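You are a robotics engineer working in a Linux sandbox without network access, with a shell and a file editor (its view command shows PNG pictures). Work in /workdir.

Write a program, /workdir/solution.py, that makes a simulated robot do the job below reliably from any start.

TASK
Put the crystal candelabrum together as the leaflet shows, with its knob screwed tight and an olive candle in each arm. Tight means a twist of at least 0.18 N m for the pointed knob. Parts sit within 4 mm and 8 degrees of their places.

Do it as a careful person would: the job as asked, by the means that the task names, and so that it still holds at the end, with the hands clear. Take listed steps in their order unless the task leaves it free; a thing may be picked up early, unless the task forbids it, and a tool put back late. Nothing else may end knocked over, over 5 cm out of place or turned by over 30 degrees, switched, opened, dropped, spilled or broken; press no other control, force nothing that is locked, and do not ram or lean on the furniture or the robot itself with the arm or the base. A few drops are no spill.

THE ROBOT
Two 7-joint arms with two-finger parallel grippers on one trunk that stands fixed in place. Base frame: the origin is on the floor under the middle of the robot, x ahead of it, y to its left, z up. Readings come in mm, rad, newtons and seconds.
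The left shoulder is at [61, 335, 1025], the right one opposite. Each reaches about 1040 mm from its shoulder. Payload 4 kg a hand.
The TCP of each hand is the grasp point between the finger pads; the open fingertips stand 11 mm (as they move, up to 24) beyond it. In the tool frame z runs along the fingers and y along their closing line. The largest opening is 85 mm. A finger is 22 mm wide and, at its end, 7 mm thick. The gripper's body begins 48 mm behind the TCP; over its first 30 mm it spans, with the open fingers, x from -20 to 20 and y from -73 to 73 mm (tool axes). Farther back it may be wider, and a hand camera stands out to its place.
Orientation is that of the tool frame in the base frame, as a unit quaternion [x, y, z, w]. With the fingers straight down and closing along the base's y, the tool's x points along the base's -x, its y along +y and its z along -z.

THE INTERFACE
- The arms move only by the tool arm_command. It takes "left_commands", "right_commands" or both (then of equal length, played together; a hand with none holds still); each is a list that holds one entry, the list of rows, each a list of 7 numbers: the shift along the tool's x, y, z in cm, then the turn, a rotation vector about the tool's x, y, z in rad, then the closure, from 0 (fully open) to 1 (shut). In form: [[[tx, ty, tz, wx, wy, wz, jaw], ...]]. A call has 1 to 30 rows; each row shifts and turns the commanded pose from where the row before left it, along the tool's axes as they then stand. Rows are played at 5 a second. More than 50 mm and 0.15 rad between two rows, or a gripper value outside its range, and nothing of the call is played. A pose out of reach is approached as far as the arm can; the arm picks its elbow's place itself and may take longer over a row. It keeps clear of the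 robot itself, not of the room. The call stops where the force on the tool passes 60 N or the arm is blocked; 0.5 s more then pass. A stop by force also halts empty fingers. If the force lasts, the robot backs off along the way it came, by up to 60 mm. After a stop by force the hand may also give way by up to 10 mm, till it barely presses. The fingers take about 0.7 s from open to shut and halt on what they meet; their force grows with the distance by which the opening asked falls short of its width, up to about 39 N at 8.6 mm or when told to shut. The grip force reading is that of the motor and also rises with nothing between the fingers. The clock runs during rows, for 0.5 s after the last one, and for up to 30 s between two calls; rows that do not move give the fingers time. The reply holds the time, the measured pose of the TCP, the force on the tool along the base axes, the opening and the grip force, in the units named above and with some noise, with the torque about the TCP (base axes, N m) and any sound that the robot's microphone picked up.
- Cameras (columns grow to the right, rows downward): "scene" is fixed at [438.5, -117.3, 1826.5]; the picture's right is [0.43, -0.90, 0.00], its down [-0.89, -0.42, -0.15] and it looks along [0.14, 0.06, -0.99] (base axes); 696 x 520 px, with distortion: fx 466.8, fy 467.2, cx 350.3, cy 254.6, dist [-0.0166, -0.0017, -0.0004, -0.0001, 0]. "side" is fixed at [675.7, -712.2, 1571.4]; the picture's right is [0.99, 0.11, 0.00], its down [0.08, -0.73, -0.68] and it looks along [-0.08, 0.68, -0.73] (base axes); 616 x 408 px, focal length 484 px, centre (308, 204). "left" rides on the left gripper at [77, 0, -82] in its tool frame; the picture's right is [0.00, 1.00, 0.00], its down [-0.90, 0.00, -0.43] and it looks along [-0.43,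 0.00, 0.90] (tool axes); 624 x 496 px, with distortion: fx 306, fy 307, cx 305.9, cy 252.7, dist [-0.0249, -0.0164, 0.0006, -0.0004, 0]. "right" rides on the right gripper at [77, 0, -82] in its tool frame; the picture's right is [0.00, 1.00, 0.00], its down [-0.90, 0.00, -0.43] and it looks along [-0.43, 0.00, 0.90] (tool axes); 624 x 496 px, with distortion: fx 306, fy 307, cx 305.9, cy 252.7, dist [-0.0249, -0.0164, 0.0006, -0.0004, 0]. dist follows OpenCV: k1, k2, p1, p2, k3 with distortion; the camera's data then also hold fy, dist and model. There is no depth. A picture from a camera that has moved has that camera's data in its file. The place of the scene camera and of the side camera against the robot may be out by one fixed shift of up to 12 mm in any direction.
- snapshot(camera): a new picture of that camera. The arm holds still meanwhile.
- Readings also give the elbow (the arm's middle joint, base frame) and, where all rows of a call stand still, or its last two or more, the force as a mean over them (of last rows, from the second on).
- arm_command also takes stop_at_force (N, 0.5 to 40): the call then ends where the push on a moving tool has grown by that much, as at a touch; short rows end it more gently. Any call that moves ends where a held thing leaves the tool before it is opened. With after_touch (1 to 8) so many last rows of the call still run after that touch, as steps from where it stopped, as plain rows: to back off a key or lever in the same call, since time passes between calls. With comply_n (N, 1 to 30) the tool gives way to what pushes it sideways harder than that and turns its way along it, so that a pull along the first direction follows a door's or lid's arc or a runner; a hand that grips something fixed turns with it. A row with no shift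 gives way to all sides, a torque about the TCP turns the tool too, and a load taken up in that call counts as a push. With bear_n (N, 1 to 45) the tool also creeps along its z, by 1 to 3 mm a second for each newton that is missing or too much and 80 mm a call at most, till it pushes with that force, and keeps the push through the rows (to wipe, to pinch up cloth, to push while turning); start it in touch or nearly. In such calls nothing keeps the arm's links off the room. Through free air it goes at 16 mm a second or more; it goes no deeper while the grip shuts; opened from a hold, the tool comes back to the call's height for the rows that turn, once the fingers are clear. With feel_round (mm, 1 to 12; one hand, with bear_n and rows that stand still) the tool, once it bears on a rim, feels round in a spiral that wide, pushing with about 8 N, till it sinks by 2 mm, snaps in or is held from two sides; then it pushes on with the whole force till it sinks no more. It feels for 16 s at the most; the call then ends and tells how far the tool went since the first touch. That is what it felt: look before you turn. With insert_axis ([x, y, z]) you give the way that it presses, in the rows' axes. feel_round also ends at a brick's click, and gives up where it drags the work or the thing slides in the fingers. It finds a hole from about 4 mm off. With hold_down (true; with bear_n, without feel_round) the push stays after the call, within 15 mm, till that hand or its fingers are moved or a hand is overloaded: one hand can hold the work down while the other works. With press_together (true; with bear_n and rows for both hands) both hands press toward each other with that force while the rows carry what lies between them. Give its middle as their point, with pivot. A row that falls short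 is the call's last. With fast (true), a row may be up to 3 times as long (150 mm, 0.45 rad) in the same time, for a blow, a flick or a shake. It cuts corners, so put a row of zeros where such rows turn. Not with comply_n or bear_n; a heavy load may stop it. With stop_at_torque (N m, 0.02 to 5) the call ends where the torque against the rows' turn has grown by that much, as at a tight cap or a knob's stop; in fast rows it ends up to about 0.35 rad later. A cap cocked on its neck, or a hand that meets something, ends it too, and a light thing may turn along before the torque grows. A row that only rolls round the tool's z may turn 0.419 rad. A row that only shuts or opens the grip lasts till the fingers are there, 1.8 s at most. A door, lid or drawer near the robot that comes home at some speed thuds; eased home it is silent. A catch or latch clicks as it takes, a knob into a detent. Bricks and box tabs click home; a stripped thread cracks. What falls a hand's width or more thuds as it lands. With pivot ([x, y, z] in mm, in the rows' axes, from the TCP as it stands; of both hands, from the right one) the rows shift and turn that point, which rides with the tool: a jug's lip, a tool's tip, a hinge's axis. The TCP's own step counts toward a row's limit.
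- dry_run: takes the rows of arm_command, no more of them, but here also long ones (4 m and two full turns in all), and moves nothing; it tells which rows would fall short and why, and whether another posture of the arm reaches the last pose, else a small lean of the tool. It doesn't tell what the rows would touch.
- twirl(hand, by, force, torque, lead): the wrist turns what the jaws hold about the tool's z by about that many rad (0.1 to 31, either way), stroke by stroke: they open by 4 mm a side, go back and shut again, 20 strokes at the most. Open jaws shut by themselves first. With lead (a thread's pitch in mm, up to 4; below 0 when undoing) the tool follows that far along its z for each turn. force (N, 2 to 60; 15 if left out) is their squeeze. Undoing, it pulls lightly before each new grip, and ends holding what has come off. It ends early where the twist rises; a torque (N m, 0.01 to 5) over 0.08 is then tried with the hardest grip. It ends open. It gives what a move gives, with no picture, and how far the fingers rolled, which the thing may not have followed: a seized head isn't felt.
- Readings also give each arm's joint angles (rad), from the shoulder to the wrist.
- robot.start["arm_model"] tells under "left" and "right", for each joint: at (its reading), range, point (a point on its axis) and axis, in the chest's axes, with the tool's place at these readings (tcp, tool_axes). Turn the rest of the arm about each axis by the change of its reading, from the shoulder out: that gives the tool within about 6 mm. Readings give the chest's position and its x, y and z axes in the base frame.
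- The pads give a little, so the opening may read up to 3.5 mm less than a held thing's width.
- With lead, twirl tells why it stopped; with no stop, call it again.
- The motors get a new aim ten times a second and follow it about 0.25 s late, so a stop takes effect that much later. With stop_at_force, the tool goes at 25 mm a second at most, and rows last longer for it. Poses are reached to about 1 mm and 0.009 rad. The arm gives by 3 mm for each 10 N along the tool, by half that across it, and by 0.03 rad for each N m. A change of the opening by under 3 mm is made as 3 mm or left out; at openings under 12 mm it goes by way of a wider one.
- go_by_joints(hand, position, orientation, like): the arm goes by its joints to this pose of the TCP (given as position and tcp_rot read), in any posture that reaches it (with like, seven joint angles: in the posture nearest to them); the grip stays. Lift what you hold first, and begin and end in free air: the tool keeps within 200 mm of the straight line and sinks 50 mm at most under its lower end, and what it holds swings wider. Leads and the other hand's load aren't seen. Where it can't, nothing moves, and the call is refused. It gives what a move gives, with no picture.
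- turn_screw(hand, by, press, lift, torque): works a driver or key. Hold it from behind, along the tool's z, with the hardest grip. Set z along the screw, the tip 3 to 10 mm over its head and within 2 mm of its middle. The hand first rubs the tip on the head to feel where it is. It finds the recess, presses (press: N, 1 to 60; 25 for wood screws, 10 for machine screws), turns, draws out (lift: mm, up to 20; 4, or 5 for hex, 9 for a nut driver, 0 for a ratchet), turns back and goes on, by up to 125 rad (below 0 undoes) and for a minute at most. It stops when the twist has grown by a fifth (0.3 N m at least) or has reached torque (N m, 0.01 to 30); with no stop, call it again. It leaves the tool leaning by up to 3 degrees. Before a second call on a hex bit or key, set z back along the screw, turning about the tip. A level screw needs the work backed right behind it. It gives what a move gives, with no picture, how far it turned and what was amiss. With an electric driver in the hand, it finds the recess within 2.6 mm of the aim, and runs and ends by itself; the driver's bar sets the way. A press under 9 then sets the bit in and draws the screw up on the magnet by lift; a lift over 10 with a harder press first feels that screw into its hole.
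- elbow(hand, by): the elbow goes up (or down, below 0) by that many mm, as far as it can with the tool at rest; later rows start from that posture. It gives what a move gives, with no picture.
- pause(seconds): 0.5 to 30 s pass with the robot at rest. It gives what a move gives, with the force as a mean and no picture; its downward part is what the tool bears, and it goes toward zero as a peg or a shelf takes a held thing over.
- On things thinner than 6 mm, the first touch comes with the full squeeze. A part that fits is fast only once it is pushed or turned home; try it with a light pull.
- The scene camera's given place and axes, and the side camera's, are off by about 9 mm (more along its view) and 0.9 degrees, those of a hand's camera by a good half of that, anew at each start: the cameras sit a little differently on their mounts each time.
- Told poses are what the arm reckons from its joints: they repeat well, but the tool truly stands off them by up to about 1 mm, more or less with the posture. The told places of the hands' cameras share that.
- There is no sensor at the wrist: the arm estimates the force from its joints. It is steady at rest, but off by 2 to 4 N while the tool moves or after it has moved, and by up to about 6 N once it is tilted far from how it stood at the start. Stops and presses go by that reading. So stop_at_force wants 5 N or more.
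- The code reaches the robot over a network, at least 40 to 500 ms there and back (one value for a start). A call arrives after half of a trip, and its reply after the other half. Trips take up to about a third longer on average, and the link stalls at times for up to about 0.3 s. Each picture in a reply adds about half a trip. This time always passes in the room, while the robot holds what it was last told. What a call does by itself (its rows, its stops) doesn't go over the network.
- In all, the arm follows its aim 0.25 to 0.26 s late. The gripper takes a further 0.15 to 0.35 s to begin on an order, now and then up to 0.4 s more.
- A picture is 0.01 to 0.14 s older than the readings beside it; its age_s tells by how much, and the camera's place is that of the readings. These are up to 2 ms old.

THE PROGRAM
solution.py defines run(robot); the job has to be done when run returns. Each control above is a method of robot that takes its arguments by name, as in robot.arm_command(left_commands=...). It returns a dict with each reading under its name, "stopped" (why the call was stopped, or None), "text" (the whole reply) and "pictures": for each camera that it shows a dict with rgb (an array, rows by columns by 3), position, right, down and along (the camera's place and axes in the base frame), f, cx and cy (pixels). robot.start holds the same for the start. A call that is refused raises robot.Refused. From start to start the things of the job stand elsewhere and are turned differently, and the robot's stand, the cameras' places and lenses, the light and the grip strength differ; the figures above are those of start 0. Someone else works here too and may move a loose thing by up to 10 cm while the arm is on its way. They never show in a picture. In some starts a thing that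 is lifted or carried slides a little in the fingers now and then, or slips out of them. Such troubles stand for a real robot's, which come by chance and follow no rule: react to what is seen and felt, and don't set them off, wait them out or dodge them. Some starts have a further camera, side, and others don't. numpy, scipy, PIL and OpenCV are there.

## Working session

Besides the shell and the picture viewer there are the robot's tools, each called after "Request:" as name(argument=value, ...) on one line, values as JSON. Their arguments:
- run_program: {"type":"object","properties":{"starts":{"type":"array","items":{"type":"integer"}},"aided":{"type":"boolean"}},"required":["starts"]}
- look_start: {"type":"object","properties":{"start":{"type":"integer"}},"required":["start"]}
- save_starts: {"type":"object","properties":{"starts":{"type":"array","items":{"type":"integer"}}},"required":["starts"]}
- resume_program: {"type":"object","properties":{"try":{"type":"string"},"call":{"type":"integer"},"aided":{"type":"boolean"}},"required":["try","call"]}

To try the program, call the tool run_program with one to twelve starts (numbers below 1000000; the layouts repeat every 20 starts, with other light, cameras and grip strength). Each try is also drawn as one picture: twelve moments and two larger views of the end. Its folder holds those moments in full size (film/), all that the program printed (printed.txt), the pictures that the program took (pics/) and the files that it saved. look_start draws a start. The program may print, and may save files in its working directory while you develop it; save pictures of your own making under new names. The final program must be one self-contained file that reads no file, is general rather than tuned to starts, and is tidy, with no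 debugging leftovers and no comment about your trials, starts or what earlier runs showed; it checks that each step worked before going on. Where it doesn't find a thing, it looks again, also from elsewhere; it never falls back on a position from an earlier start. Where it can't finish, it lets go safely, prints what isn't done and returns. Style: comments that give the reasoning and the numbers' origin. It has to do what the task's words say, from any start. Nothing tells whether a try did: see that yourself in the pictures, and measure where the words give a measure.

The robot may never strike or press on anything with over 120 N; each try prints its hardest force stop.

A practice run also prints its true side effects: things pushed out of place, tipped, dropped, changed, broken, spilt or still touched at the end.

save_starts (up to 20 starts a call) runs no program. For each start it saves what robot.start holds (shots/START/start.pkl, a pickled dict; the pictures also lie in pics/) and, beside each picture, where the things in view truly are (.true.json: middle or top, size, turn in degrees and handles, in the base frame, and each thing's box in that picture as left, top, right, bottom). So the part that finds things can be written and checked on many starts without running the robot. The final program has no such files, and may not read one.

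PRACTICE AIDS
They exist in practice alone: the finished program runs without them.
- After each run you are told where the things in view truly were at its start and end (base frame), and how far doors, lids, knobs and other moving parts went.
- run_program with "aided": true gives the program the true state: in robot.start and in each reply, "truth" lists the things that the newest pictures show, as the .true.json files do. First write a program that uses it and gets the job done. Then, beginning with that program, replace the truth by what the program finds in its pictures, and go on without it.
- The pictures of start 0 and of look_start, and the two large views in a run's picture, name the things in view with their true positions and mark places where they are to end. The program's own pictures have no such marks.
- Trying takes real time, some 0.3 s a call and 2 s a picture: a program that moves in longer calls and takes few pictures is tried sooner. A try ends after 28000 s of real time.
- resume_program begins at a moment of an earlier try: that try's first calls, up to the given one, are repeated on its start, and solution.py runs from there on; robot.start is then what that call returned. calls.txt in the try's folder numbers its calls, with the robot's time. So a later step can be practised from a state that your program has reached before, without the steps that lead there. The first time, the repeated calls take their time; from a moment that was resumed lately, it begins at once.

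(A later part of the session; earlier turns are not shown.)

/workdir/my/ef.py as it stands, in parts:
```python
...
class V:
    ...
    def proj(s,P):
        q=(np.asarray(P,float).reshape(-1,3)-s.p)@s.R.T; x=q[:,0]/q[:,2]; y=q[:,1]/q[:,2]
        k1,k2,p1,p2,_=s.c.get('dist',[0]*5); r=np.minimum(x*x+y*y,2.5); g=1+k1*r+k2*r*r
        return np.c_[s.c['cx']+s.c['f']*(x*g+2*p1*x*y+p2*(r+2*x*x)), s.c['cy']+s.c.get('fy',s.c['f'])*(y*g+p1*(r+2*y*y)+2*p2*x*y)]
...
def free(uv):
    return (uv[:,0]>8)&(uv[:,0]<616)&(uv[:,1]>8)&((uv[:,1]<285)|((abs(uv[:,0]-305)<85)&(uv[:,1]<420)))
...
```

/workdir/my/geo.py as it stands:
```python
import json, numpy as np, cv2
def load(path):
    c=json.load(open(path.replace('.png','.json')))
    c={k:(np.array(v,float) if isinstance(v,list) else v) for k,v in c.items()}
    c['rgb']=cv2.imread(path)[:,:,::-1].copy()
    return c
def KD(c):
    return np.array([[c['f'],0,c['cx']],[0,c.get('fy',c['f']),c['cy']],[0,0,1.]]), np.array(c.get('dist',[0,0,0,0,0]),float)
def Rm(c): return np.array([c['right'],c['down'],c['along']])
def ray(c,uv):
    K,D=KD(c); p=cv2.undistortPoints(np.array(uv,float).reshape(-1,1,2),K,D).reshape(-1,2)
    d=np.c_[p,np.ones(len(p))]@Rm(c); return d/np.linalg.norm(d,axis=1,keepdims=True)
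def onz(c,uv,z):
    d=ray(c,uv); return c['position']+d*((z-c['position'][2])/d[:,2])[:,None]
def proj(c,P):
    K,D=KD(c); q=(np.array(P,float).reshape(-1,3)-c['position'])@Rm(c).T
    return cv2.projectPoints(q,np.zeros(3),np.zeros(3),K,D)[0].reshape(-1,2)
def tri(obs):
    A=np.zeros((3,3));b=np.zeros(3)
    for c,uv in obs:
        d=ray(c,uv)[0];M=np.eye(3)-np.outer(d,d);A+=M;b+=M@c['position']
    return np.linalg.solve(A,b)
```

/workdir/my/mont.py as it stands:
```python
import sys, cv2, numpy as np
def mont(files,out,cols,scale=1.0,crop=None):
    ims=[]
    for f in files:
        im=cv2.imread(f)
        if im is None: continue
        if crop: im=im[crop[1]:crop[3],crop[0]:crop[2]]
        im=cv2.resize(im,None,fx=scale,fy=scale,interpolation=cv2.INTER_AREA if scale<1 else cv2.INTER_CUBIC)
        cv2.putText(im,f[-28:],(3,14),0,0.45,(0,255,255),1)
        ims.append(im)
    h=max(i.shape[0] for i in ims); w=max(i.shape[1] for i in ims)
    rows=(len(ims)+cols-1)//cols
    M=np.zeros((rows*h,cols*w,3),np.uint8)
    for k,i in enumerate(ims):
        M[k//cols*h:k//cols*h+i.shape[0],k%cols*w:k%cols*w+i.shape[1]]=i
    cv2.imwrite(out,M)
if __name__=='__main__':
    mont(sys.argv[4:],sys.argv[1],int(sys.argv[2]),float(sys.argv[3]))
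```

Request:
run_program(starts=[26,27,28,29,30,31], aided=true)

```text
start 26: the program ran to its end; ended at 91 s after 65 calls; force stops 0; side effects: cb candle2 is still touched; picture: runs/013_start26/film.png
truly, at the start (base frame, mm): large crystal bead middle [670.0, 125.0, 771.0], turned -90.0 degrees; small crystal bead middle [660.0, -135.0, 763.0], turned -90.0 degrees; slotted hub middle [575.0, 125.0, 756.0], turned -90.0 degrees; candle arm middle [751.0, 266.0, 781.0], turned -90.0 degrees; candle arm middle [689.0, 266.0, 781.0], turned -90.0 degrees; candle arm middle [627.0, 266.0, 781.0], turned -90.0 degrees; candle arm middle [565.0, 266.0, 781.0], turned -90.0 degrees; crystal drip ring middle [710.0, -220.0, 750.0], turned -90.0 degrees; crystal drip ring middle [710.0, -315.0, 750.0], turned -90.0 degrees; crystal drip ring middle [792.0, -220.0, 750.0], turned -90.0 degrees; crystal drip ring middle [792.0, -315.0, 750.0], turned -90.0 degrees; olive candle middle [560.0, -230.0, 807.0], turned -90.0 degrees; olive candle middle [560.0, -310.0, 807.0], turned -90.0 degrees; olive candle middle [625.0, -230.0, 807.0], turned -90.0 degrees; olive candle middle [625.0, -310.0, 807.0], turned -90.0 degrees; pointed knob middle [575.0, -135.0, 763.0], turned -90.0 degrees
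truly, at the end (base frame, mm): large crystal bead middle [669.0, 125.0, 771.0], turned -90.0 degrees; small crystal bead middle [660.0, -135.0, 763.0], turned -92.0 degrees; slotted hub middle [575.0, 125.0, 756.0], turned -90.0 degrees; candle arm middle [751.0, 266.0, 781.0], turned -90.0 degrees; candle arm middle [720.0, 259.0, 764.0], turned -128.0 degrees; candle arm middle [627.0, 266.0, 781.0], turned -90.0 degrees; candle arm middle [565.0, 266.0, 781.0], turned -90.0 degrees; crystal drip ring middle [710.0, -220.0, 750.0], turned -90.0 degrees; crystal drip ring middle [710.0, -315.0, 750.0], turned -90.0 degrees; crystal drip ring middle [792.0, -220.0, 750.0], turned -90.0 degrees; crystal drip ring middle [792.0, -315.0, 750.0], turned -90.0 degrees; olive candle middle [560.0, -230.0, 807.0], turned -90.0 degrees; olive candle middle [560.0, -310.0, 807.0], turned -90.0 degrees; olive candle middle [634.0, 221.0, 888.0], turned -85.0 degrees; olive candle middle [625.0, -310.0, 807.0], turned -90.0 degrees; pointed knob middle [571.0, -134.0, 763.0], turned -89.0 degrees
   11.9 ['stops so far: 1', 'stopped in row 5 (right hand): the arm was blocked (hand on something outside); the commanded pose is now the measured one']
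  short left [ 0.5 -1.  -0.2]
  short right [13.9  4.5 40.6]
   13.7 ['stops so far: 1']
  short right [1.4 0.1 1.5]
   15.6 ['stops so far: 1']
  short right [ 1.9 -0.7 -1.4]
large 44.4 ring 0.0
   lift ring off [ -1.9   0.7 -88.6] -90.0 0 gap 0.0
   18.1 ['stops so far: 1']
   carry ring off [  -1.4    0.5 -209.1] -90.0 0 gap 0.0
   21.2 ['stops so far: 2', 'stopped in row 9 (right hand): the arm was blocked (hand on something outside); the commanded pose is now the measured one']
  short left [-0.8 -0.  -0.2]
  short right [15.6  3.7 39.5]
   23.2 ['stops so far: 2']
   26.2 ['stops so far: 2']
  short right [2.4 0.2 2. ]
   27.9 ['stops so far: 2']
  short right [-1.3 -0.2 -0.8]
   29.8 ['stops so far: 2']
   31.7 ['stops so far: 2']
  short right [ 2.  -0.3  0.2]
arm 20.7 small 30.3
   34.3 ['stops so far: 2']
  short right [ 3.4 -0.1  0.1]
   36.8 ['stops so far: 2']
  short left [ 3.3 -4.3 14.2]
  short right [-2.5 -1.1  2.1]
   39.5 ['stops so far: 2']
  short left [ 0.3 -0.2  1.8]
  short right [-2.6  1.  -1.7]
   42.6 ['stops so far: 2']
  short left [ -3.    4.2 -16.1]
  short right [1.5 0.5 1.7]
   44.3 ['stops so far: 2']
  short right [-1.6  0.1 -0.6]
   46.0 ['stops so far: 2']
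   47.9 ['stops so far: 2']
  short right [3.  0.  0.4]
arm 20.7 knob 26.3
   50.5 ['stops so far: 2']
  short right [ 2.  -0.1  0. ]
   53.2 ['stops so far: 2']
  short right [-5.1  0.3  0.2]
   54.5 ['stops so far: 2']
   57.2 ['stops so far: 2']
  short right [ 1.6 -0.5 -0.8]
   59.0 ['stops so far: 2']
   60.8 ['stops so far: 2']
   62.8 ['stops so far: 2']
  short right [ 1.4  0.7 -0.4]
hub 58.1 olive 12.9
   lift olive off [ -0.4   0.3 -10.1] -95.0 1 gap 12.9
   65.3 ['stops so far: 2']
   carry olive off [ -0.1   0.7 -10.2] -95.0 1 gap 12.9
   68.0 ['stops so far: 2']
   69.2 ['stops so far: 2']
   72.9 ['stops so far: 2']
   77.0 ['stops so far: 2']
  short right [  4.6 -79.2 107.3]
   over olive off [  5.  -78.5  97.5] -85.0 1 gap 12.9
   83.8 ['stops so far: 2']
   87.8 ['stops so far: 2']
   91.4 ['stops so far: 2']
  short right [  3.6 -16.1  25.1]
   touch olive off [  5.5 -15.5   8.5] -85.0 2 gap 12.9

start 27: the program ran to its end; ended at 129 s after 68 calls; force stops 0; side effects: cb candle2 is still touched; picture: runs/013_start27/film.png
truly, at the start (base frame, mm): large crystal bead middle [670.0, 125.0, 771.0], turned -90.0 degrees; small crystal bead middle [660.0, -135.0, 763.0], turned -90.0 degrees; slotted hub middle [575.0, 125.0, 756.0], turned -90.0 degrees; candle arm middle [751.0, 266.0, 781.0], turned -90.0 degrees; candle arm middle [689.0, 266.0, 781.0], turned -90.0 degrees; candle arm middle [627.0, 266.0, 781.0], turned -90.0 degrees; candle arm middle [565.0, 266.0, 781.0], turned -90.0 degrees; crystal drip ring middle [710.0, -220.0, 750.0], turned -90.0 degrees; crystal drip ring middle [710.0, -315.0, 750.0], turned -90.0 degrees; crystal drip ring middle [792.0, -220.0, 750.0], turned -90.0 degrees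; crystal drip ring middle [792.0, -315.0, 750.0], turned -90.0 degrees; olive candle middle [560.0, -230.0, 807.0], turned -90.0 degrees; olive candle middle [560.0, -310.0, 807.0], turned -90.0 degrees; olive candle middle [625.0, -230.0, 807.0], turned -90.0 degrees; olive candle middle [625.0, -310.0, 807.0], turned -90.0 degrees; pointed knob middle [575.0, -135.0, 763.0], turned -90.0 degrees
truly, at the end (base frame, mm): large crystal bead middle [671.0, 125.0, 771.0], turned -90.0 degrees; small crystal bead middle [659.0, -135.0, 763.0], turned -91.0 degrees; slotted hub middle [575.0, 125.0, 756.0], turned -90.0 degrees; candle arm middle [751.0, 266.0, 781.0], turned -90.0 degrees; candle arm middle [720.0, 265.0, 765.0], turned -134.0 degrees; candle arm middle [627.0, 266.0, 781.0], turned -90.0 degrees; candle arm middle [565.0, 266.0, 781.0], turned -90.0 degrees; crystal drip ring middle [710.0, -220.0, 750.0], turned -90.0 degrees; crystal drip ring middle [710.0, -315.0, 750.0], turned -90.0 degrees; crystal drip ring middle [792.0, -220.0, 750.0], turned -90.0 degrees; crystal drip ring middle [792.0, -315.0, 750.0], turned -90.0 degrees; olive candle middle [560.0, -230.0, 807.0], turned -90.0 degrees; olive candle middle [560.0, -310.0, 807.0], turned -90.0 degrees; olive candle middle [630.0, 221.0, 892.0], turned -84.0 degrees; olive candle middle [625.0, -310.0, 807.0], turned -90.0 degrees; pointed knob middle [571.0, -134.0, 763.0], turned -90.0 degrees
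m was blocked (hand on something outside); the commanded pose is now the measured one']
  short left [-0.8  0.1 -0.1]
  short right [14.6  5.6 40.6]
   20.0 ['stops so far: 1']
  short right [ 1.6 -0.1  1.6]
   22.5 ['stops so far: 1']
  short right [ 1.5 -0.4 -1.7]
large 44.4 ring 0.0
   lift ring off [ -1.5   0.4 -88.3] -90.0 0 gap 0.0
   26.7 ['stops so far: 1']
  short right [ 1.6 -0.5  0.1]
   carry ring off [  -1.6    0.5 -209.2] -90.0 0 gap 0.0
   31.5 ['stops so far: 2', 'stopped in row 9 (right hand): the arm was blocked (hand on something outside); the commanded pose is now the measured one']
  short left [-0.5  0.2 -0.3]
  short right [12.1  6.5 38.4]
   34.4 ['stops so far: 2']
  short right [0.7 0.6 2.2]
   37.8 ['stops so far: 2']
  short right [ 2.1 -0.2 -0.8]
   41.1 ['stops so far: 2']
  short right [-1.9 -0.4 -0.2]
   43.5 ['stops so far: 2']
  short left [-0.6 -1.3  1.2]
   45.9 ['stops so far: 2']
  short right [ 2.6  0.8 -0.3]
arm 20.7 small 30.4
   50.1 ['stops so far: 2']
  short left [-0.6  1.  -1.3]
  short right [ 2.5 -0.2  0.1]
   carry arm off [ 1.6  2.  -1.1] -90.0 0 gap 20.7
   54.4 ['stops so far: 2']
  short left [ 3.2 -2.1  7.2]
  short right [-2.6 -0.6  2.4]
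   57.1 ['stops so far: 2']
  short left [-0.1  1.5  0.8]
   60.7 ['stops so far: 2']
  short left [-2.7  0.5 -8.3]
  short right [-0.7  1.4 -0.6]
   64.1 ['stops so far: 2']
  short right [-1.6  0.5  0.7]
   66.1 ['stops so far: 2']
   68.5 ['stops so far: 2']
  short right [ 2.4 -0.8  0.2]
arm 20.7 knob 26.4
   72.7 ['stops so far: 2']
  short right [ 3.1 -0.2 -0.4]
   76.8 ['stops so far: 2']
  short right [-5.2  0.5  0.2]
   78.6 ['stops so far: 2']
   81.8 ['stops so far: 2']
  short right [ 1.9  0.1 -1.5]
   pre olive off [4.  3.  0.5] -93.0 5 gap 35.5
   85.2 ['stops so far: 2']
   pre2 olive off [0. 0. 0.] -93.0 5 gap 35.5
   88.7 ['stops so far: 2']
   90.8 ['stops so far: 2']
   93.2 ['stops so far: 2']
  short right [ 1.7 -0.5 -0.4]
hub 58.0 olive 12.8
   lift olive off [ 0.3  0.5 -0.6] -95.0 4 gap 12.8
   97.3 ['stops so far: 2']
   carry olive off [ 0.   0.2 -0.3] -95.0 4 gap 12.8
   101.8 ['stops so far: 2']
   103.4 ['stops so far: 2']
   107.6 ['stops so far: 2']
   111.8 ['stops so far: 2']
  short right [  3.4 -78.8 108.6]
   over olive off [  4.  -78.5 108.5] -85.0 4 gap 12.8
   119.8 ['stops so far: 2']
   124.4 ['stops so far: 2']
   128.2 ['stops so far: 2']
  short right [  1.1 -16.8  22.1]
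   touch olive off [  1.5 -15.5  12.5] -84.0 3 gap 12.8

start 28: the program ran to its end; ended at 94 s after 65 calls; force stops 0; side effects: cb candle2 is still touched; picture: runs/013_start28/film.png
truly, at the start (base frame, mm): large crystal bead middle [670.0, 125.0, 771.0], turned -90.0 degrees; small crystal bead middle [660.0, -135.0, 763.0], turned -90.0 degrees; slotted hub middle [575.0, 125.0, 756.0], turned -90.0 degrees; candle arm middle [751.0, 266.0, 781.0], turned -90.0 degrees; candle arm middle [689.0, 266.0, 781.0], turned -90.0 degrees; candle arm middle [627.0, 266.0, 781.0], turned -90.0 degrees; candle arm middle [565.0, 266.0, 781.0], turned -90.0 degrees; crystal drip ring middle [710.0, -220.0, 750.0], turned -90.0 degrees; crystal drip ring middle [710.0, -315.0, 750.0], turned -90.0 degrees; crystal drip ring middle [792.0, -220.0, 750.0], turned -90.0 degrees; crystal drip ring middle [792.0, -315.0, 750.0], turned -90.0 degrees; olive candle middle [560.0, -230.0, 807.0], turned -90.0 degrees; olive candle middle [560.0, -310.0, 807.0], turned -90.0 degrees; olive candle middle [625.0, -230.0, 807.0], turned -90.0 degrees; olive candle middle [625.0, -310.0, 807.0], turned -90.0 degrees; pointed knob middle [575.0, -135.0, 763.0], turned -90.0 degrees
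truly, at the end (base frame, mm): large crystal bead middle [670.0, 125.0, 771.0], turned -90.0 degrees; small crystal bead middle [659.0, -136.0, 763.0], turned -91.0 degrees; slotted hub middle [575.0, 125.0, 756.0], turned -90.0 degrees; candle arm middle [751.0, 266.0, 781.0], turned -90.0 degrees; candle arm middle [665.0, 256.0, 757.0], turned -48.0 degrees; candle arm middle [627.0, 266.0, 781.0], turned -90.0 degrees; candle arm middle [565.0, 266.0, 781.0], turned -90.0 degrees; crystal drip ring middle [710.0, -220.0, 750.0], turned -90.0 degrees; crystal drip ring middle [710.0, -315.0, 750.0], turned -90.0 degrees; crystal drip ring middle [792.0, -220.0, 750.0], turned -90.0 degrees; crystal drip ring middle [792.0, -315.0, 750.0], turned -90.0 degrees; olive candle middle [560.0, -230.0, 807.0], turned -90.0 degrees; olive candle middle [560.0, -310.0, 807.0], turned -90.0 degrees; olive candle middle [632.0, 217.0, 893.0], turned -80.0 degrees; olive candle middle [625.0, -310.0, 807.0], turned -90.0 degrees; pointed knob middle [570.0, -137.0, 763.0], turned -89.0 degrees
   12.3 ['stops so far: 1', 'stopped in row 5 (right hand): the arm was blocked (hand on something outside); the commanded pose is now the measured one']
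  short left [ 0.1 -0.4 -0.4]
  short right [14.7  1.  40.5]
   14.4 ['stops so far: 1']
  short right [1.3 0.5 1.8]
   16.4 ['stops so far: 1']
  short right [ 1.3 -0.1 -1.6]
large 44.4 ring 0.0
   lift ring off [ -1.3   0.1 -88.4] -90.0 0 gap 0.0
   19.1 ['stops so far: 1']
  short right [ 1.8  0.  -0.3]
   carry ring off [  -1.8   -0.  -208.8] -90.0 0 gap 0.0
   22.2 ['stops so far: 2', 'stopped in row 9 (right hand): the arm was blocked (hand on something outside); the commanded pose is now the measured one']
  short left [-0.3 -0.  -0.7]
  short right [12.5 -1.4 38.1]
   23.8 ['stops so far: 2']
  short right [0.7 0.1 2.1]
   26.8 ['stops so far: 2']
  short right [ 1.6  0.7 -1.8]
   28.7 ['stops so far: 2']
   30.6 ['stops so far: 2']
  short left [-0.6 -1.1  1.2]
   32.6 ['stops so far: 2']
  short left [-0.1  1.6 -1.2]
arm 20.7 small 30.3
   35.2 ['stops so far: 2']
  short right [3.6 2.  0.9]
   37.9 ['stops so far: 2']
  short left [ 4.  -4.  12.8]
  short right [-2.4 -1.2  1.2]
   40.6 ['stops so far: 2']
  short left [0.2 1.2 3.4]
   43.8 ['stops so far: 2']
  short left [ -4.    2.4 -16. ]
   45.7 ['stops so far: 2']
  short right [-2.5  0.1  0.2]
   47.6 ['stops so far: 2']
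   49.5 ['stops so far: 2']
  short right [2.7 1.2 0.4]
arm 20.7 knob 26.3
   lift knob off [ 2.3 -0.2 -0.4] -90.0 0 gap 26.3
   52.2 ['stops so far: 2']
  short right [2.4 0.6 0.2]
   carry knob off [ 2.6  0.4 -0.7] -90.0 0 gap 26.3
   54.9 ['stops so far: 2']
  short right [-5.1 -2.1  0. ]
   56.3 ['stops so far: 2']
   59.0 ['stops so far: 2']
  short right [1.7 0.9 0. ]
   60.9 ['stops so far: 2']
   62.8 ['stops so far: 2']
   64.8 ['stops so far: 2']
hub 58.1 olive 12.9
   67.5 ['stops so far: 2']
  short right [ 2.2  0.5 -0.5]
   70.3 ['stops so far: 2']
   71.5 ['stops so far: 2']
   75.2 ['stops so far: 2']
   79.7 ['stops so far: 2']
  short right [  2.9 -78.3 103.3]
   over olive off [  4.  -77.5 103.5] -80.0 1 gap 12.9
   86.8 ['stops so far: 2']
   90.8 ['stops so far: 2']
   93.8 ['stops so far: 2']
  short right [  1.5 -20.2  21.1]
   touch olive off [  2.5 -19.5  12.5] -80.0 1 gap 12.9

start 29: the program ran to its end; ended at 117 s after 65 calls; force stops 0; side effects: cb candle2 is still touched; picture: runs/013_start29/film.png
truly, at the start (base frame, mm): large crystal bead middle [670.0, 125.0, 771.0], turned -90.0 degrees; small crystal bead middle [660.0, -135.0, 763.0], turned -90.0 degrees; slotted hub middle [575.0, 125.0, 756.0], turned -90.0 degrees; candle arm middle [751.0, 266.0, 781.0], turned -90.0 degrees; candle arm middle [689.0, 266.0, 781.0], turned -90.0 degrees; candle arm middle [627.0, 266.0, 781.0], turned -90.0 degrees; candle arm middle [565.0, 266.0, 781.0], turned -90.0 degrees; crystal drip ring middle [710.0, -220.0, 750.0], turned -90.0 degrees; crystal drip ring middle [710.0, -315.0, 750.0], turned -90.0 degrees; crystal drip ring middle [792.0, -220.0, 750.0], turned -90.0 degrees; crystal drip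 ring middle [792.0, -315.0, 750.0], turned -90.0 degrees; olive candle middle [560.0, -230.0, 807.0], turned -90.0 degrees; olive candle middle [560.0, -310.0, 807.0], turned -90.0 degrees; olive candle middle [625.0, -230.0, 807.0], turned -90.0 degrees; olive candle middle [625.0, -310.0, 807.0], turned -90.0 degrees; pointed knob middle [575.0, -135.0, 763.0], turned -90.0 degrees
truly, at the end (base frame, mm): large crystal bead middle [671.0, 125.0, 771.0], turned -90.0 degrees; small crystal bead middle [659.0, -135.0, 763.0], turned -92.0 degrees; slotted hub middle [575.0, 125.0, 756.0], turned -90.0 degrees; candle arm middle [751.0, 266.0, 781.0], turned -90.0 degrees; candle arm middle [689.0, 266.0, 781.0], turned -90.0 degrees; candle arm middle [627.0, 266.0, 781.0], turned -90.0 degrees; candle arm middle [598.0, 268.0, 764.0], turned -128.0 degrees; crystal drip ring middle [710.0, -220.0, 750.0], turned -90.0 degrees; crystal drip ring middle [710.0, -315.0, 750.0], turned -90.0 degrees; crystal drip ring middle [792.0, -220.0, 750.0], turned -90.0 degrees; crystal drip ring middle [792.0, -315.0, 750.0], turned -90.0 degrees; olive candle middle [560.0, -230.0, 807.0], turned -90.0 degrees; olive candle middle [560.0, -310.0, 807.0], turned -90.0 degrees; olive candle middle [629.0, 223.0, 896.0], turned -84.0 degrees; olive candle middle [625.0, -310.0, 807.0], turned -90.0 degrees; pointed knob middle [571.0, -133.0, 763.0], turned -89.0 degrees
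   15.8 ['stops so far: 1', 'stopped in row 5 (right hand): the arm was blocked (hand on something outside); the commanded pose is now the measured one']
  short left [-0.1  0.1  0.1]
  short right [16.5  4.9 41.9]
   18.1 ['stops so far: 1']
   20.4 ['stops so far: 1']
  short right [ 1.6 -1.2 -1. ]
large 44.4 ring 0.0
   lift ring off [ -1.6   1.2 -89. ] -90.0 0 gap 0.0
   24.1 ['stops so far: 1']
   carry ring off [  -0.6   -0.  -209.3] -90.0 0 gap 0.0
   28.3 ['stops so far: 2', 'stopped in row 9 (right hand): the arm was blocked (hand on something outside); the commanded pose is now the measured one']
  short left [ 0.3  0.7 -0.5]
  short right [14.6  6.4 39.2]
   31.2 ['stops so far: 2']
  short right [0.9 1.3 2.1]
   34.5 ['stops so far: 2']
  short right [ 2.3 -2.1  0. ]
   37.4 ['stops so far: 2']
  short right [-1.4  0.9  0.3]
   39.5 ['stops so far: 2']
   41.8 ['stops so far: 2']
  short right [ 2.4 -0.8 -0.8]
arm 20.8 small 30.4
   45.5 ['stops so far: 2']
  short right [ 2.  -0.7  0.3]
   49.3 ['stops so far: 2']
  short right [-2.4 -0.3  0.5]
   50.8 ['stops so far: 2']
  short right [-1.7  1.4  0.1]
   54.2 ['stops so far: 2']
  short right [ 1.  -0.4  1.4]
   57.2 ['stops so far: 2']
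   59.4 ['stops so far: 2']
   61.6 ['stops so far: 2']
arm 20.8 knob 26.4
   65.3 ['stops so far: 2']
  short right [ 3.4 -0.7 -0.4]
   68.9 ['stops so far: 2']
  short left [ 4.5 -3.3  9.7]
  short right [-4.8  1.9  0.3]
   72.2 ['stops so far: 2']
  short left [1.5 1.8 5. ]
   75.3 ['stops so far: 2']
  short left [ -5.9   0.9 -15. ]
  short right [ 2.  -1.3 -1.3]
   78.2 ['stops so far: 2']
   80.4 ['stops so far: 2']
   82.7 ['stops so far: 2']
hub 58.0 olive 12.8
   86.5 ['stops so far: 2']
  short right [ 2.  -1.2 -0.5]
   90.5 ['stops so far: 2']
   91.9 ['stops so far: 2']
   95.9 ['stops so far: 2']
   99.8 ['stops so far: 2']
  short right [  2.  -77.2 110. ]
   over olive off [  2.  -76.5 110.5] -84.0 1 gap 12.8
   107.4 ['stops so far: 2']
   112.0 ['stops so far: 2']
   115.9 ['stops so far: 2']
  short right [  0.3 -14.3  23.4]
   touch olive off [  0.5 -13.5  16.5] -84.0 2 gap 12.8

start 30: the program ran to its end; ended at 95 s after 68 calls; force stops 0; side effects: cb candle2 is still touched; picture: runs/013_start30/film.png
truly, at the start (base frame, mm): large crystal bead middle [670.0, 125.0, 771.0], turned -90.0 degrees; small crystal bead middle [660.0, -135.0, 763.0], turned -90.0 degrees; slotted hub middle [575.0, 125.0, 756.0], turned -90.0 degrees; candle arm middle [751.0, 266.0, 781.0], turned -90.0 degrees; candle arm middle [689.0, 266.0, 781.0], turned -90.0 degrees; candle arm middle [627.0, 266.0, 781.0], turned -90.0 degrees; candle arm middle [565.0, 266.0, 781.0], turned -90.0 degrees; crystal drip ring middle [710.0, -220.0, 750.0], turned -90.0 degrees; crystal drip ring middle [710.0, -315.0, 750.0], turned -90.0 degrees; crystal drip ring middle [792.0, -220.0, 750.0], turned -90.0 degrees; crystal drip ring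 middle [792.0, -315.0, 750.0], turned -90.0 degrees; olive candle middle [560.0, -230.0, 807.0], turned -90.0 degrees; olive candle middle [560.0, -310.0, 807.0], turned -90.0 degrees; olive candle middle [625.0, -230.0, 807.0], turned -90.0 degrees; olive candle middle [625.0, -310.0, 807.0], turned -90.0 degrees; pointed knob middle [575.0, -135.0, 763.0], turned -90.0 degrees
truly, at the end (base frame, mm): large crystal bead middle [671.0, 125.0, 771.0], turned -90.0 degrees; small crystal bead middle [635.0, -126.0, 760.0], turned -105.0 degrees; slotted hub middle [576.0, 125.0, 756.0], turned -90.0 degrees; candle arm middle [751.0, 266.0, 781.0], turned -90.0 degrees; candle arm middle [691.0, 262.0, 788.0], turned -90.0 degrees; candle arm middle [627.0, 266.0, 781.0], turned -90.0 degrees; candle arm middle [565.0, 266.0, 781.0], turned -90.0 degrees; crystal drip ring middle [710.0, -220.0, 750.0], turned -90.0 degrees; crystal drip ring middle [710.0, -315.0, 750.0], turned -90.0 degrees; crystal drip ring middle [792.0, -220.0, 750.0], turned -90.0 degrees; crystal drip ring middle [792.0, -315.0, 750.0], turned -90.0 degrees; olive candle middle [560.0, -230.0, 807.0], turned -90.0 degrees; olive candle middle [560.0, -310.0, 807.0], turned -90.0 degrees; olive candle middle [629.0, 226.0, 891.0], turned -83.0 degrees; olive candle middle [625.0, -310.0, 807.0], turned -90.0 degrees; pointed knob middle [570.0, -132.0, 763.0], turned -90.0 degrees
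5.7  6.4 40.5]
   14.3 ['stops so far: 1']
  short right [1.1 0.3 1.3]
   16.3 ['stops so far: 1']
  short right [ 0.9 -0.6 -1.2]
large 44.5 ring 0.0
   lift ring off [ -0.9   0.6 -88.8] -90.0 0 gap 0.0
   18.9 ['stops so far: 1']
  short right [ 2.1 -0.5 -0.8]
   carry ring off [  -2.1    0.5 -208.3] -90.0 0 gap 0.0
   22.1 ['stops so far: 2', 'stopped in row 9 (right hand): the arm was blocked (hand on something outside); the commanded pose is now the measured one']
  short left [-0.1  0.4  0.5]
  short right [10.2  6.8 36.6]
   23.6 ['stops so far: 2']
  short right [0.7 0.4 1.7]
   26.6 ['stops so far: 2']
  short right [1.2 0.  1. ]
   28.5 ['stops so far: 2']
  short right [-1.8  0.7  0.2]
   30.2 ['stops so far: 2']
   32.2 ['stops so far: 2']
  short right [ 3.  -1.3 -0.3]
arm 20.9 small 30.8
   34.9 ['stops so far: 2']
  short right [ 4.3 -0.8 -0.2]
   37.5 ['stops so far: 2']
  short left [ 3.2 -4.6 10.7]
  short right [-6.  2. 11.]
   40.0 ['stops so far: 2']
  short left [0.8 2.8 4.6]
   43.3 ['stops so far: 2']
  short left [ -4.4   2.1 -15.6]
  short right [ 0.7 -0.4 -8.3]
   45.0 ['stops so far: 2']
  short right [-1.9  0.5  0.3]
   46.9 ['stops so far: 2']
  short left [ 0.5 -1.2  0.7]
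   48.9 ['stops so far: 2']
  short left [-0.6  1.  -1.7]
  short right [ 3.  -0.9 -0.1]
arm 20.9 knob 26.2
   lift knob off [ 2.   0.9 -0.9] -91.0 0 gap 26.2
   51.5 ['stops so far: 2']
  short right [ 4.  -0.8 -0.1]
   54.1 ['stops so far: 2']
  short right [-7.   1.9 -0.2]
   55.5 ['stops so far: 2']
   58.3 ['stops so far: 2']
  short right [ 3.9 -1.5 -2.3]
   pre olive off [2.  3.  0.5] -94.0 4 gap 36.5
   60.1 ['stops so far: 2']
   pre2 olive off [0. 0. 0.] -94.0 4 gap 36.5
   61.9 ['stops so far: 2']
  short right [-1.9  1.   0. ]
   63.8 ['stops so far: 2']
  short left [-0.1 -0.3  1.6]
  short right [ 1.1 -3.3  0.3]
   65.8 ['stops so far: 2']
  short right [1.9 2.8 0.1]
hub 58.1 olive 12.9
   lift olive off [ 1.1  1.2 -0.1] -94.0 4 gap 12.9
   68.4 ['stops so far: 2']
  short right [ 1.6 -0.8 -0.3]
   carry olive off [ 1.4  1.8 -1.1] -93.0 3 gap 12.9
   71.2 ['stops so far: 2']
   72.4 ['stops so far: 2']
   76.3 ['stops so far: 2']
  short left [ 0.3  1.2 -1.4]
   79.9 ['stops so far: 2']
  short right [  1.7 -79.1 110.8]
   over olive off [  3.  -77.5 110.5] -83.0 3 gap 12.9
   87.0 ['stops so far: 2']
   91.6 ['stops so far: 2']
   95.3 ['stops so far: 2']
  short right [ -1.6 -12.5  19.8]
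   touch olive off [  0.5 -10.5  11.5] -83.0 2 gap 12.9

start 31: the program ran to its end; ended at 95 s after 65 calls; force stops 0; side effects: cb candle2 is still touched; picture: runs/013_start31/film.png
truly, at the start (base frame, mm): large crystal bead middle [670.0, 125.0, 771.0], turned -90.0 degrees; small crystal bead middle [660.0, -135.0, 763.0], turned -90.0 degrees; slotted hub middle [575.0, 125.0, 756.0], turned -90.0 degrees; candle arm middle [751.0, 266.0, 781.0], turned -90.0 degrees; candle arm middle [689.0, 266.0, 781.0], turned -90.0 degrees; candle arm middle [627.0, 266.0, 781.0], turned -90.0 degrees; candle arm middle [565.0, 266.0, 781.0], turned -90.0 degrees; crystal drip ring middle [710.0, -220.0, 750.0], turned -90.0 degrees; crystal drip ring middle [710.0, -315.0, 750.0], turned -90.0 degrees; crystal drip ring middle [792.0, -220.0, 750.0], turned -90.0 degrees; crystal drip ring middle [792.0, -315.0, 750.0], turned -90.0 degrees; olive candle middle [560.0, -230.0, 807.0], turned -90.0 degrees; olive candle middle [560.0, -310.0, 807.0], turned -90.0 degrees; olive candle middle [625.0, -230.0, 807.0], turned -90.0 degrees; olive candle middle [625.0, -310.0, 807.0], turned -90.0 degrees; pointed knob middle [575.0, -135.0, 763.0], turned -90.0 degrees
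truly, at the end (base frame, mm): large crystal bead middle [671.0, 126.0, 771.0], turned -90.0 degrees; small crystal bead middle [650.0, -111.0, 760.0], turned -155.0 degrees; slotted hub middle [567.0, 140.0, 756.0], turned -91.0 degrees; candle arm middle [751.0, 266.0, 781.0], turned -90.0 degrees; candle arm middle [689.0, 266.0, 781.0], turned -90.0 degrees; candle arm middle [627.0, 266.0, 781.0], turned -90.0 degrees; candle arm middle [597.0, 264.0, 764.0], turned -128.0 degrees; crystal drip ring middle [710.0, -220.0, 750.0], turned -90.0 degrees; crystal drip ring middle [710.0, -315.0, 750.0], turned -90.0 degrees; crystal drip ring middle [792.0, -220.0, 750.0], turned -90.0 degrees; crystal drip ring middle [792.0, -315.0, 750.0], turned -90.0 degrees; olive candle middle [560.0, -230.0, 807.0], turned -90.0 degrees; olive candle middle [560.0, -310.0, 807.0], turned -90.0 degrees; olive candle middle [627.0, 223.0, 892.0], turned -84.0 degrees; olive candle middle [625.0, -310.0, 807.0], turned -90.0 degrees; pointed knob middle [570.0, -133.0, 763.0], turned -89.0 degrees
sured one']
  short left [-0.5 -0.2 -0.7]
  short right [15.5  5.4 40.7]
   14.0 ['stops so far: 1']
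  short right [ 0.7 -0.2  2.1]
   16.0 ['stops so far: 1']
  short right [ 1.4 -0.6 -2.4]
large 44.5 ring 0.0
   lift ring off [ -1.4   0.6 -87.6] -90.0 0 gap 0.0
   18.7 ['stops so far: 1']
  short right [ 1.8 -1.   0.3]
   carry ring off [  -1.8    1.  -209.4] -90.0 0 gap 0.0
   21.8 ['stops so far: 2', 'stopped in row 9 (right hand): the arm was blocked (hand on something outside); the commanded pose is now the measured one']
  short left [-0.2 -0.   0.8]
  short right [12.4  7.8 38.5]
   23.6 ['stops so far: 2']
   26.6 ['stops so far: 2']
  short right [ 1.6 -0.5  2.6]
   28.4 ['stops so far: 2']
  short right [-1.6  0.3 -0.4]
   30.3 ['stops so far: 2']
  short left [-0.1 -1.5  0.9]
   32.3 ['stops so far: 2']
  short right [ 2.1 -0.6 -0.2]
arm 20.8 small 30.4
   34.9 ['stops so far: 2']
  short left [-0.3  1.5 -1.8]
  short right [ 3.5 -1.5  0.5]
   carry arm off [ 0.3  2.5 -0.6] -90.0 0 gap 20.8
   37.5 ['stops so far: 2']
  short right [-3.3  2.7 10.2]
   39.6 ['stops so far: 2']
   42.8 ['stops so far: 2']
  short right [-1.  -0.3 -8.2]
   44.6 ['stops so far: 2']
   46.0 ['stops so far: 2']
  short left [ 0.5 -1.   1.1]
   48.0 ['stops so far: 2']
arm 20.8 knob 26.5
   50.6 ['stops so far: 2']
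  short right [ 4.5 -1.8 -0.5]
   53.2 ['stops so far: 2']
  short left [ 3.3 -5.2  9.1]
  short right [-6.1  1.8  0.6]
   55.6 ['stops so far: 2']
  short left [0.4 1.2 2.5]
   58.4 ['stops so far: 2']
  short left [ -3.4   4.5 -12.5]
  short right [ 2.8 -1.4 -2.7]
   60.2 ['stops so far: 2']
  short right [-1.7  0.6  0.3]
   62.1 ['stops so far: 2']
   63.9 ['stops so far: 2', 'stopped in row 6 (left hand): the held thing left the tool; the commanded pose is now the measured one']
  short left [-0.3 -0.1  0. ]
  short right [ 3.1 -0.1 -1.1]
hub 17.9 olive 12.7
   lift hub off [  0.3   0.1 -90. ] -91.0 0 gap 17.9
   66.5 ['stops so far: 2']
   carry hub off [   0.     0.  -211.2] -91.0 0 gap 0.0
   70.1 ['stops so far: 2']
  short left [ 1.7 -0.4 18.8]
  short right [ 1.9 -0.4  0.1]
   73.2 ['stops so far: 2']
   77.0 ['stops so far: 2']
  short left [ -3.7  -0.3 -18.4]
   80.4 ['stops so far: 2']
  short right [  2.2 -78.4 111. ]
   over olive off [  3.  -78.5 110.5] -84.0 2 gap 12.7
   87.3 ['stops so far: 2']
   91.7 ['stops so far: 2']
   95.3 ['stops so far: 2']
  short right [ -2.  -13.9  20.5]
   touch olive off [ -1.5 -13.5  12.5] -84.0 2 gap 12.7
```

```bash
cd /workdir
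cat > my/col.py <<'EOF'
import sys; sys.path.insert(0,'my')
from ef import *
import glob
pts={'mat':[(780,60,745),(800,-100,745),(740,160,745),(700,-60,745)],'table':[(700,420,735),(700,-430,735),(800,420,735),(800,-430,735)],'plinth':[(650,35,763),(560,35,763),(650,-55,763),(560,-55,763)],
'dome':[(635,-10,772),(575,-10,772),(605,20,772),(605,-40,772)],'hub':[(582,132,767),(568,118,767)],'knob':[(575,-135,765)],'pin':[(710,-220,749),(792,-220,749),(710,-315,749)],'candle':[(625,-230,820),(560,-230,820),(625,-310,820)],'cup':[(627,238,800),(689,238,800)]}
for d in sorted(glob.glob('runs/012_start2[345]')+glob.glob('runs/013_*')):
  for h in ('left','right'):
    fs=sorted(glob.glob(d+f'/pics/*_{h}.png')); fs=fs[2:4] if '012' in d else fs[1:3]
    s=d[-2:]+h[0]
    for k,P in pts.items():
        C=[]
        for f in fs:
            v=V(load(f),h); uv=v.proj(P); ok=free(uv)
            C+=[v.im[int(b),int(a)] for a,b in uv[ok]]
        if C:
            c=np.median(C,0); s+=f' {k[:3]} {c.mean():3.0f} {np.log(c[0]/c[2]):5.2f} {np.log(c[1]/c[0]):5.2f}|'
    print(s)
EOF
python3 my/col.py; python3 -c "
import sys,glob; sys.path.insert(0,'my')
from mont import mont
f=[]
for s in (26,28,30):
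  a=sorted(glob.glob(f'runs/013_start{s}/pics/*right.png')); f+=a[-5:-3]+a[-1:]
mont(f,'my/a.png',3,1.0)
"
```

```text
23l mat  56 -0.38  0.11| tab 156  0.23 -0.08| pli 178  0.06 -0.02| dom  60  1.34 -0.38| hub 131  0.62 -0.13| kno  71  1.29 -0.35| pin  81  0.34 -0.18| cup  44  2.63 -0.61|
23r mat  63 -0.32  0.09| tab 165  0.24 -0.08| pli 195  0.10 -0.04| dom  76  1.21 -0.42| hub  34  0.76 -0.32| kno  39  1.11 -0.31| pin 122  0.67 -0.26| can  49  0.77  0.04|
24l mat  70 -0.34  0.09| tab 192  0.25 -0.09| pli 208  0.07 -0.03| dom  90  1.14 -0.27| hub 178  0.60 -0.10| kno  43 -0.39  0.15| pin  63 -0.16  0.02| cup  68  1.04 -0.45|
24r mat  59 -0.42  0.15| tab 149  0.16 -0.03| pli 168  0.01  0.01| dom  65  1.29 -0.32| hub  49  1.35 -0.32| kno  28  1.29 -0.31| pin  88  0.38 -0.18| can  43  0.55  0.08|
25l mat  61 -0.31  0.06| tab 188  0.29 -0.12| pli 190  0.13 -0.06| dom  63  1.46 -0.43| hub 148  0.95 -0.22| kno  59  1.52 -0.44| pin  70  0.35 -0.20| cup  49  2.06 -0.52|
25r mat  57 -0.27  0.06| tab 152  0.33 -0.10| pli 179  0.12 -0.04| dom  61  1.53 -0.43| hub  41  1.54 -0.40| kno  43  1.16 -0.32| pin 120  0.70 -0.26| can  45  0.84  0.02|
26l mat  57 -0.27  0.04| tab 173  0.28 -0.11| pli 169  0.11 -0.06| dom  71  1.17 -0.32| hub 163  0.73 -0.18| kno  73  1.19 -0.35| pin  59  0.38 -0.19| cup  51  2.27 -0.56|
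26r mat  61 -0.35  0.08| tab 156  0.27 -0.08| pli 177  0.06 -0.03| dom  67  1.38 -0.38| hub  28  1.72 -0.47| kno  31  1.42 -0.37| pin 125  0.61 -0.23| can  40  0.75  0.02|
27l mat  62 -0.38  0.09| tab 187  0.23 -0.09| pli 193  0.07 -0.04| dom  64  1.33 -0.39| hub 175  0.86 -0.21| kno  62  1.29 -0.37| pin  91  0.39 -0.19| cup  39  2.18 -0.56|
27r mat  69 -0.31  0.06| tab 166  0.27 -0.09| pli 208  0.09 -0.06| dom  77  1.33 -0.42| hub  54  1.50 -0.42| kno  38  1.28 -0.35| pin 131  0.67 -0.27| can  44  0.92  0.01|
28l mat  67 -0.42  0.13| tab 211  0.21 -0.07| pli 193  0.03 -0.01| dom  72  1.13 -0.31| hub 184  0.57 -0.13| kno  40  0.97 -0.35| pin  97  0.03 -0.01| cup  54  1.12 -0.30|
28r mat  64 -0.35  0.08| tab 155  0.24 -0.08| pli 191  0.06 -0.02| dom  69  1.23 -0.37| hub  53  1.34 -0.36| kno  40  1.21 -0.32| pin 119  0.58 -0.22| can  46  0.83  0.07|
29l mat  51 -0.38  0.12| tab 154  0.23 -0.09| pli 153  0.06 -0.02| dom  51  1.38 -0.40| hub 155  0.74 -0.14| kno  41  1.53 -0.38| pin  99  0.68 -0.27| cup  24  3.69 -0.58|
29r mat  66 -0.31  0.06| tab 162  0.28 -0.09| pli 203  0.11 -0.05| dom  69  1.42 -0.41| hub  55  1.48 -0.40| kno  41  1.29 -0.37| pin 130  0.63 -0.25| can  43  0.87  0.01|
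30l mat  62 -0.33  0.06| tab 199  0.25 -0.11| pli 198  0.10 -0.06| dom  70  1.23 -0.39| hub 196  0.68 -0.15| kno  62  1.57 -0.43| pin 111  0.60 -0.26| cup  50  2.29 -0.58|
30r mat  59 -0.31  0.09| tab 171  0.25 -0.07| pli 179  0.06 -0.02| dom  72  1.31 -0.37| hub  55  1.43 -0.37| kno  38  1.36 -0.33| pin 129  0.64 -0.25| can  43  0.81  0.04|
31l mat  68 -0.39  0.11| tab 185  0.23 -0.07| pli 210  0.06 -0.01| dom  71  1.31 -0.36| hub 143  0.75 -0.15| kno  72  1.33 -0.34| pin  74 -0.10 -0.01| cup  60  1.88 -0.50|
31r mat  72 -0.32  0.09| tab 173  0.25 -0.08| pli 208  0.08 -0.02| dom  75  1.41 -0.39| hub  59  1.33 -0.35| kno  36  1.36 -0.37| pin 135  0.66 -0.24| can  42  0.77 -0.01|
```

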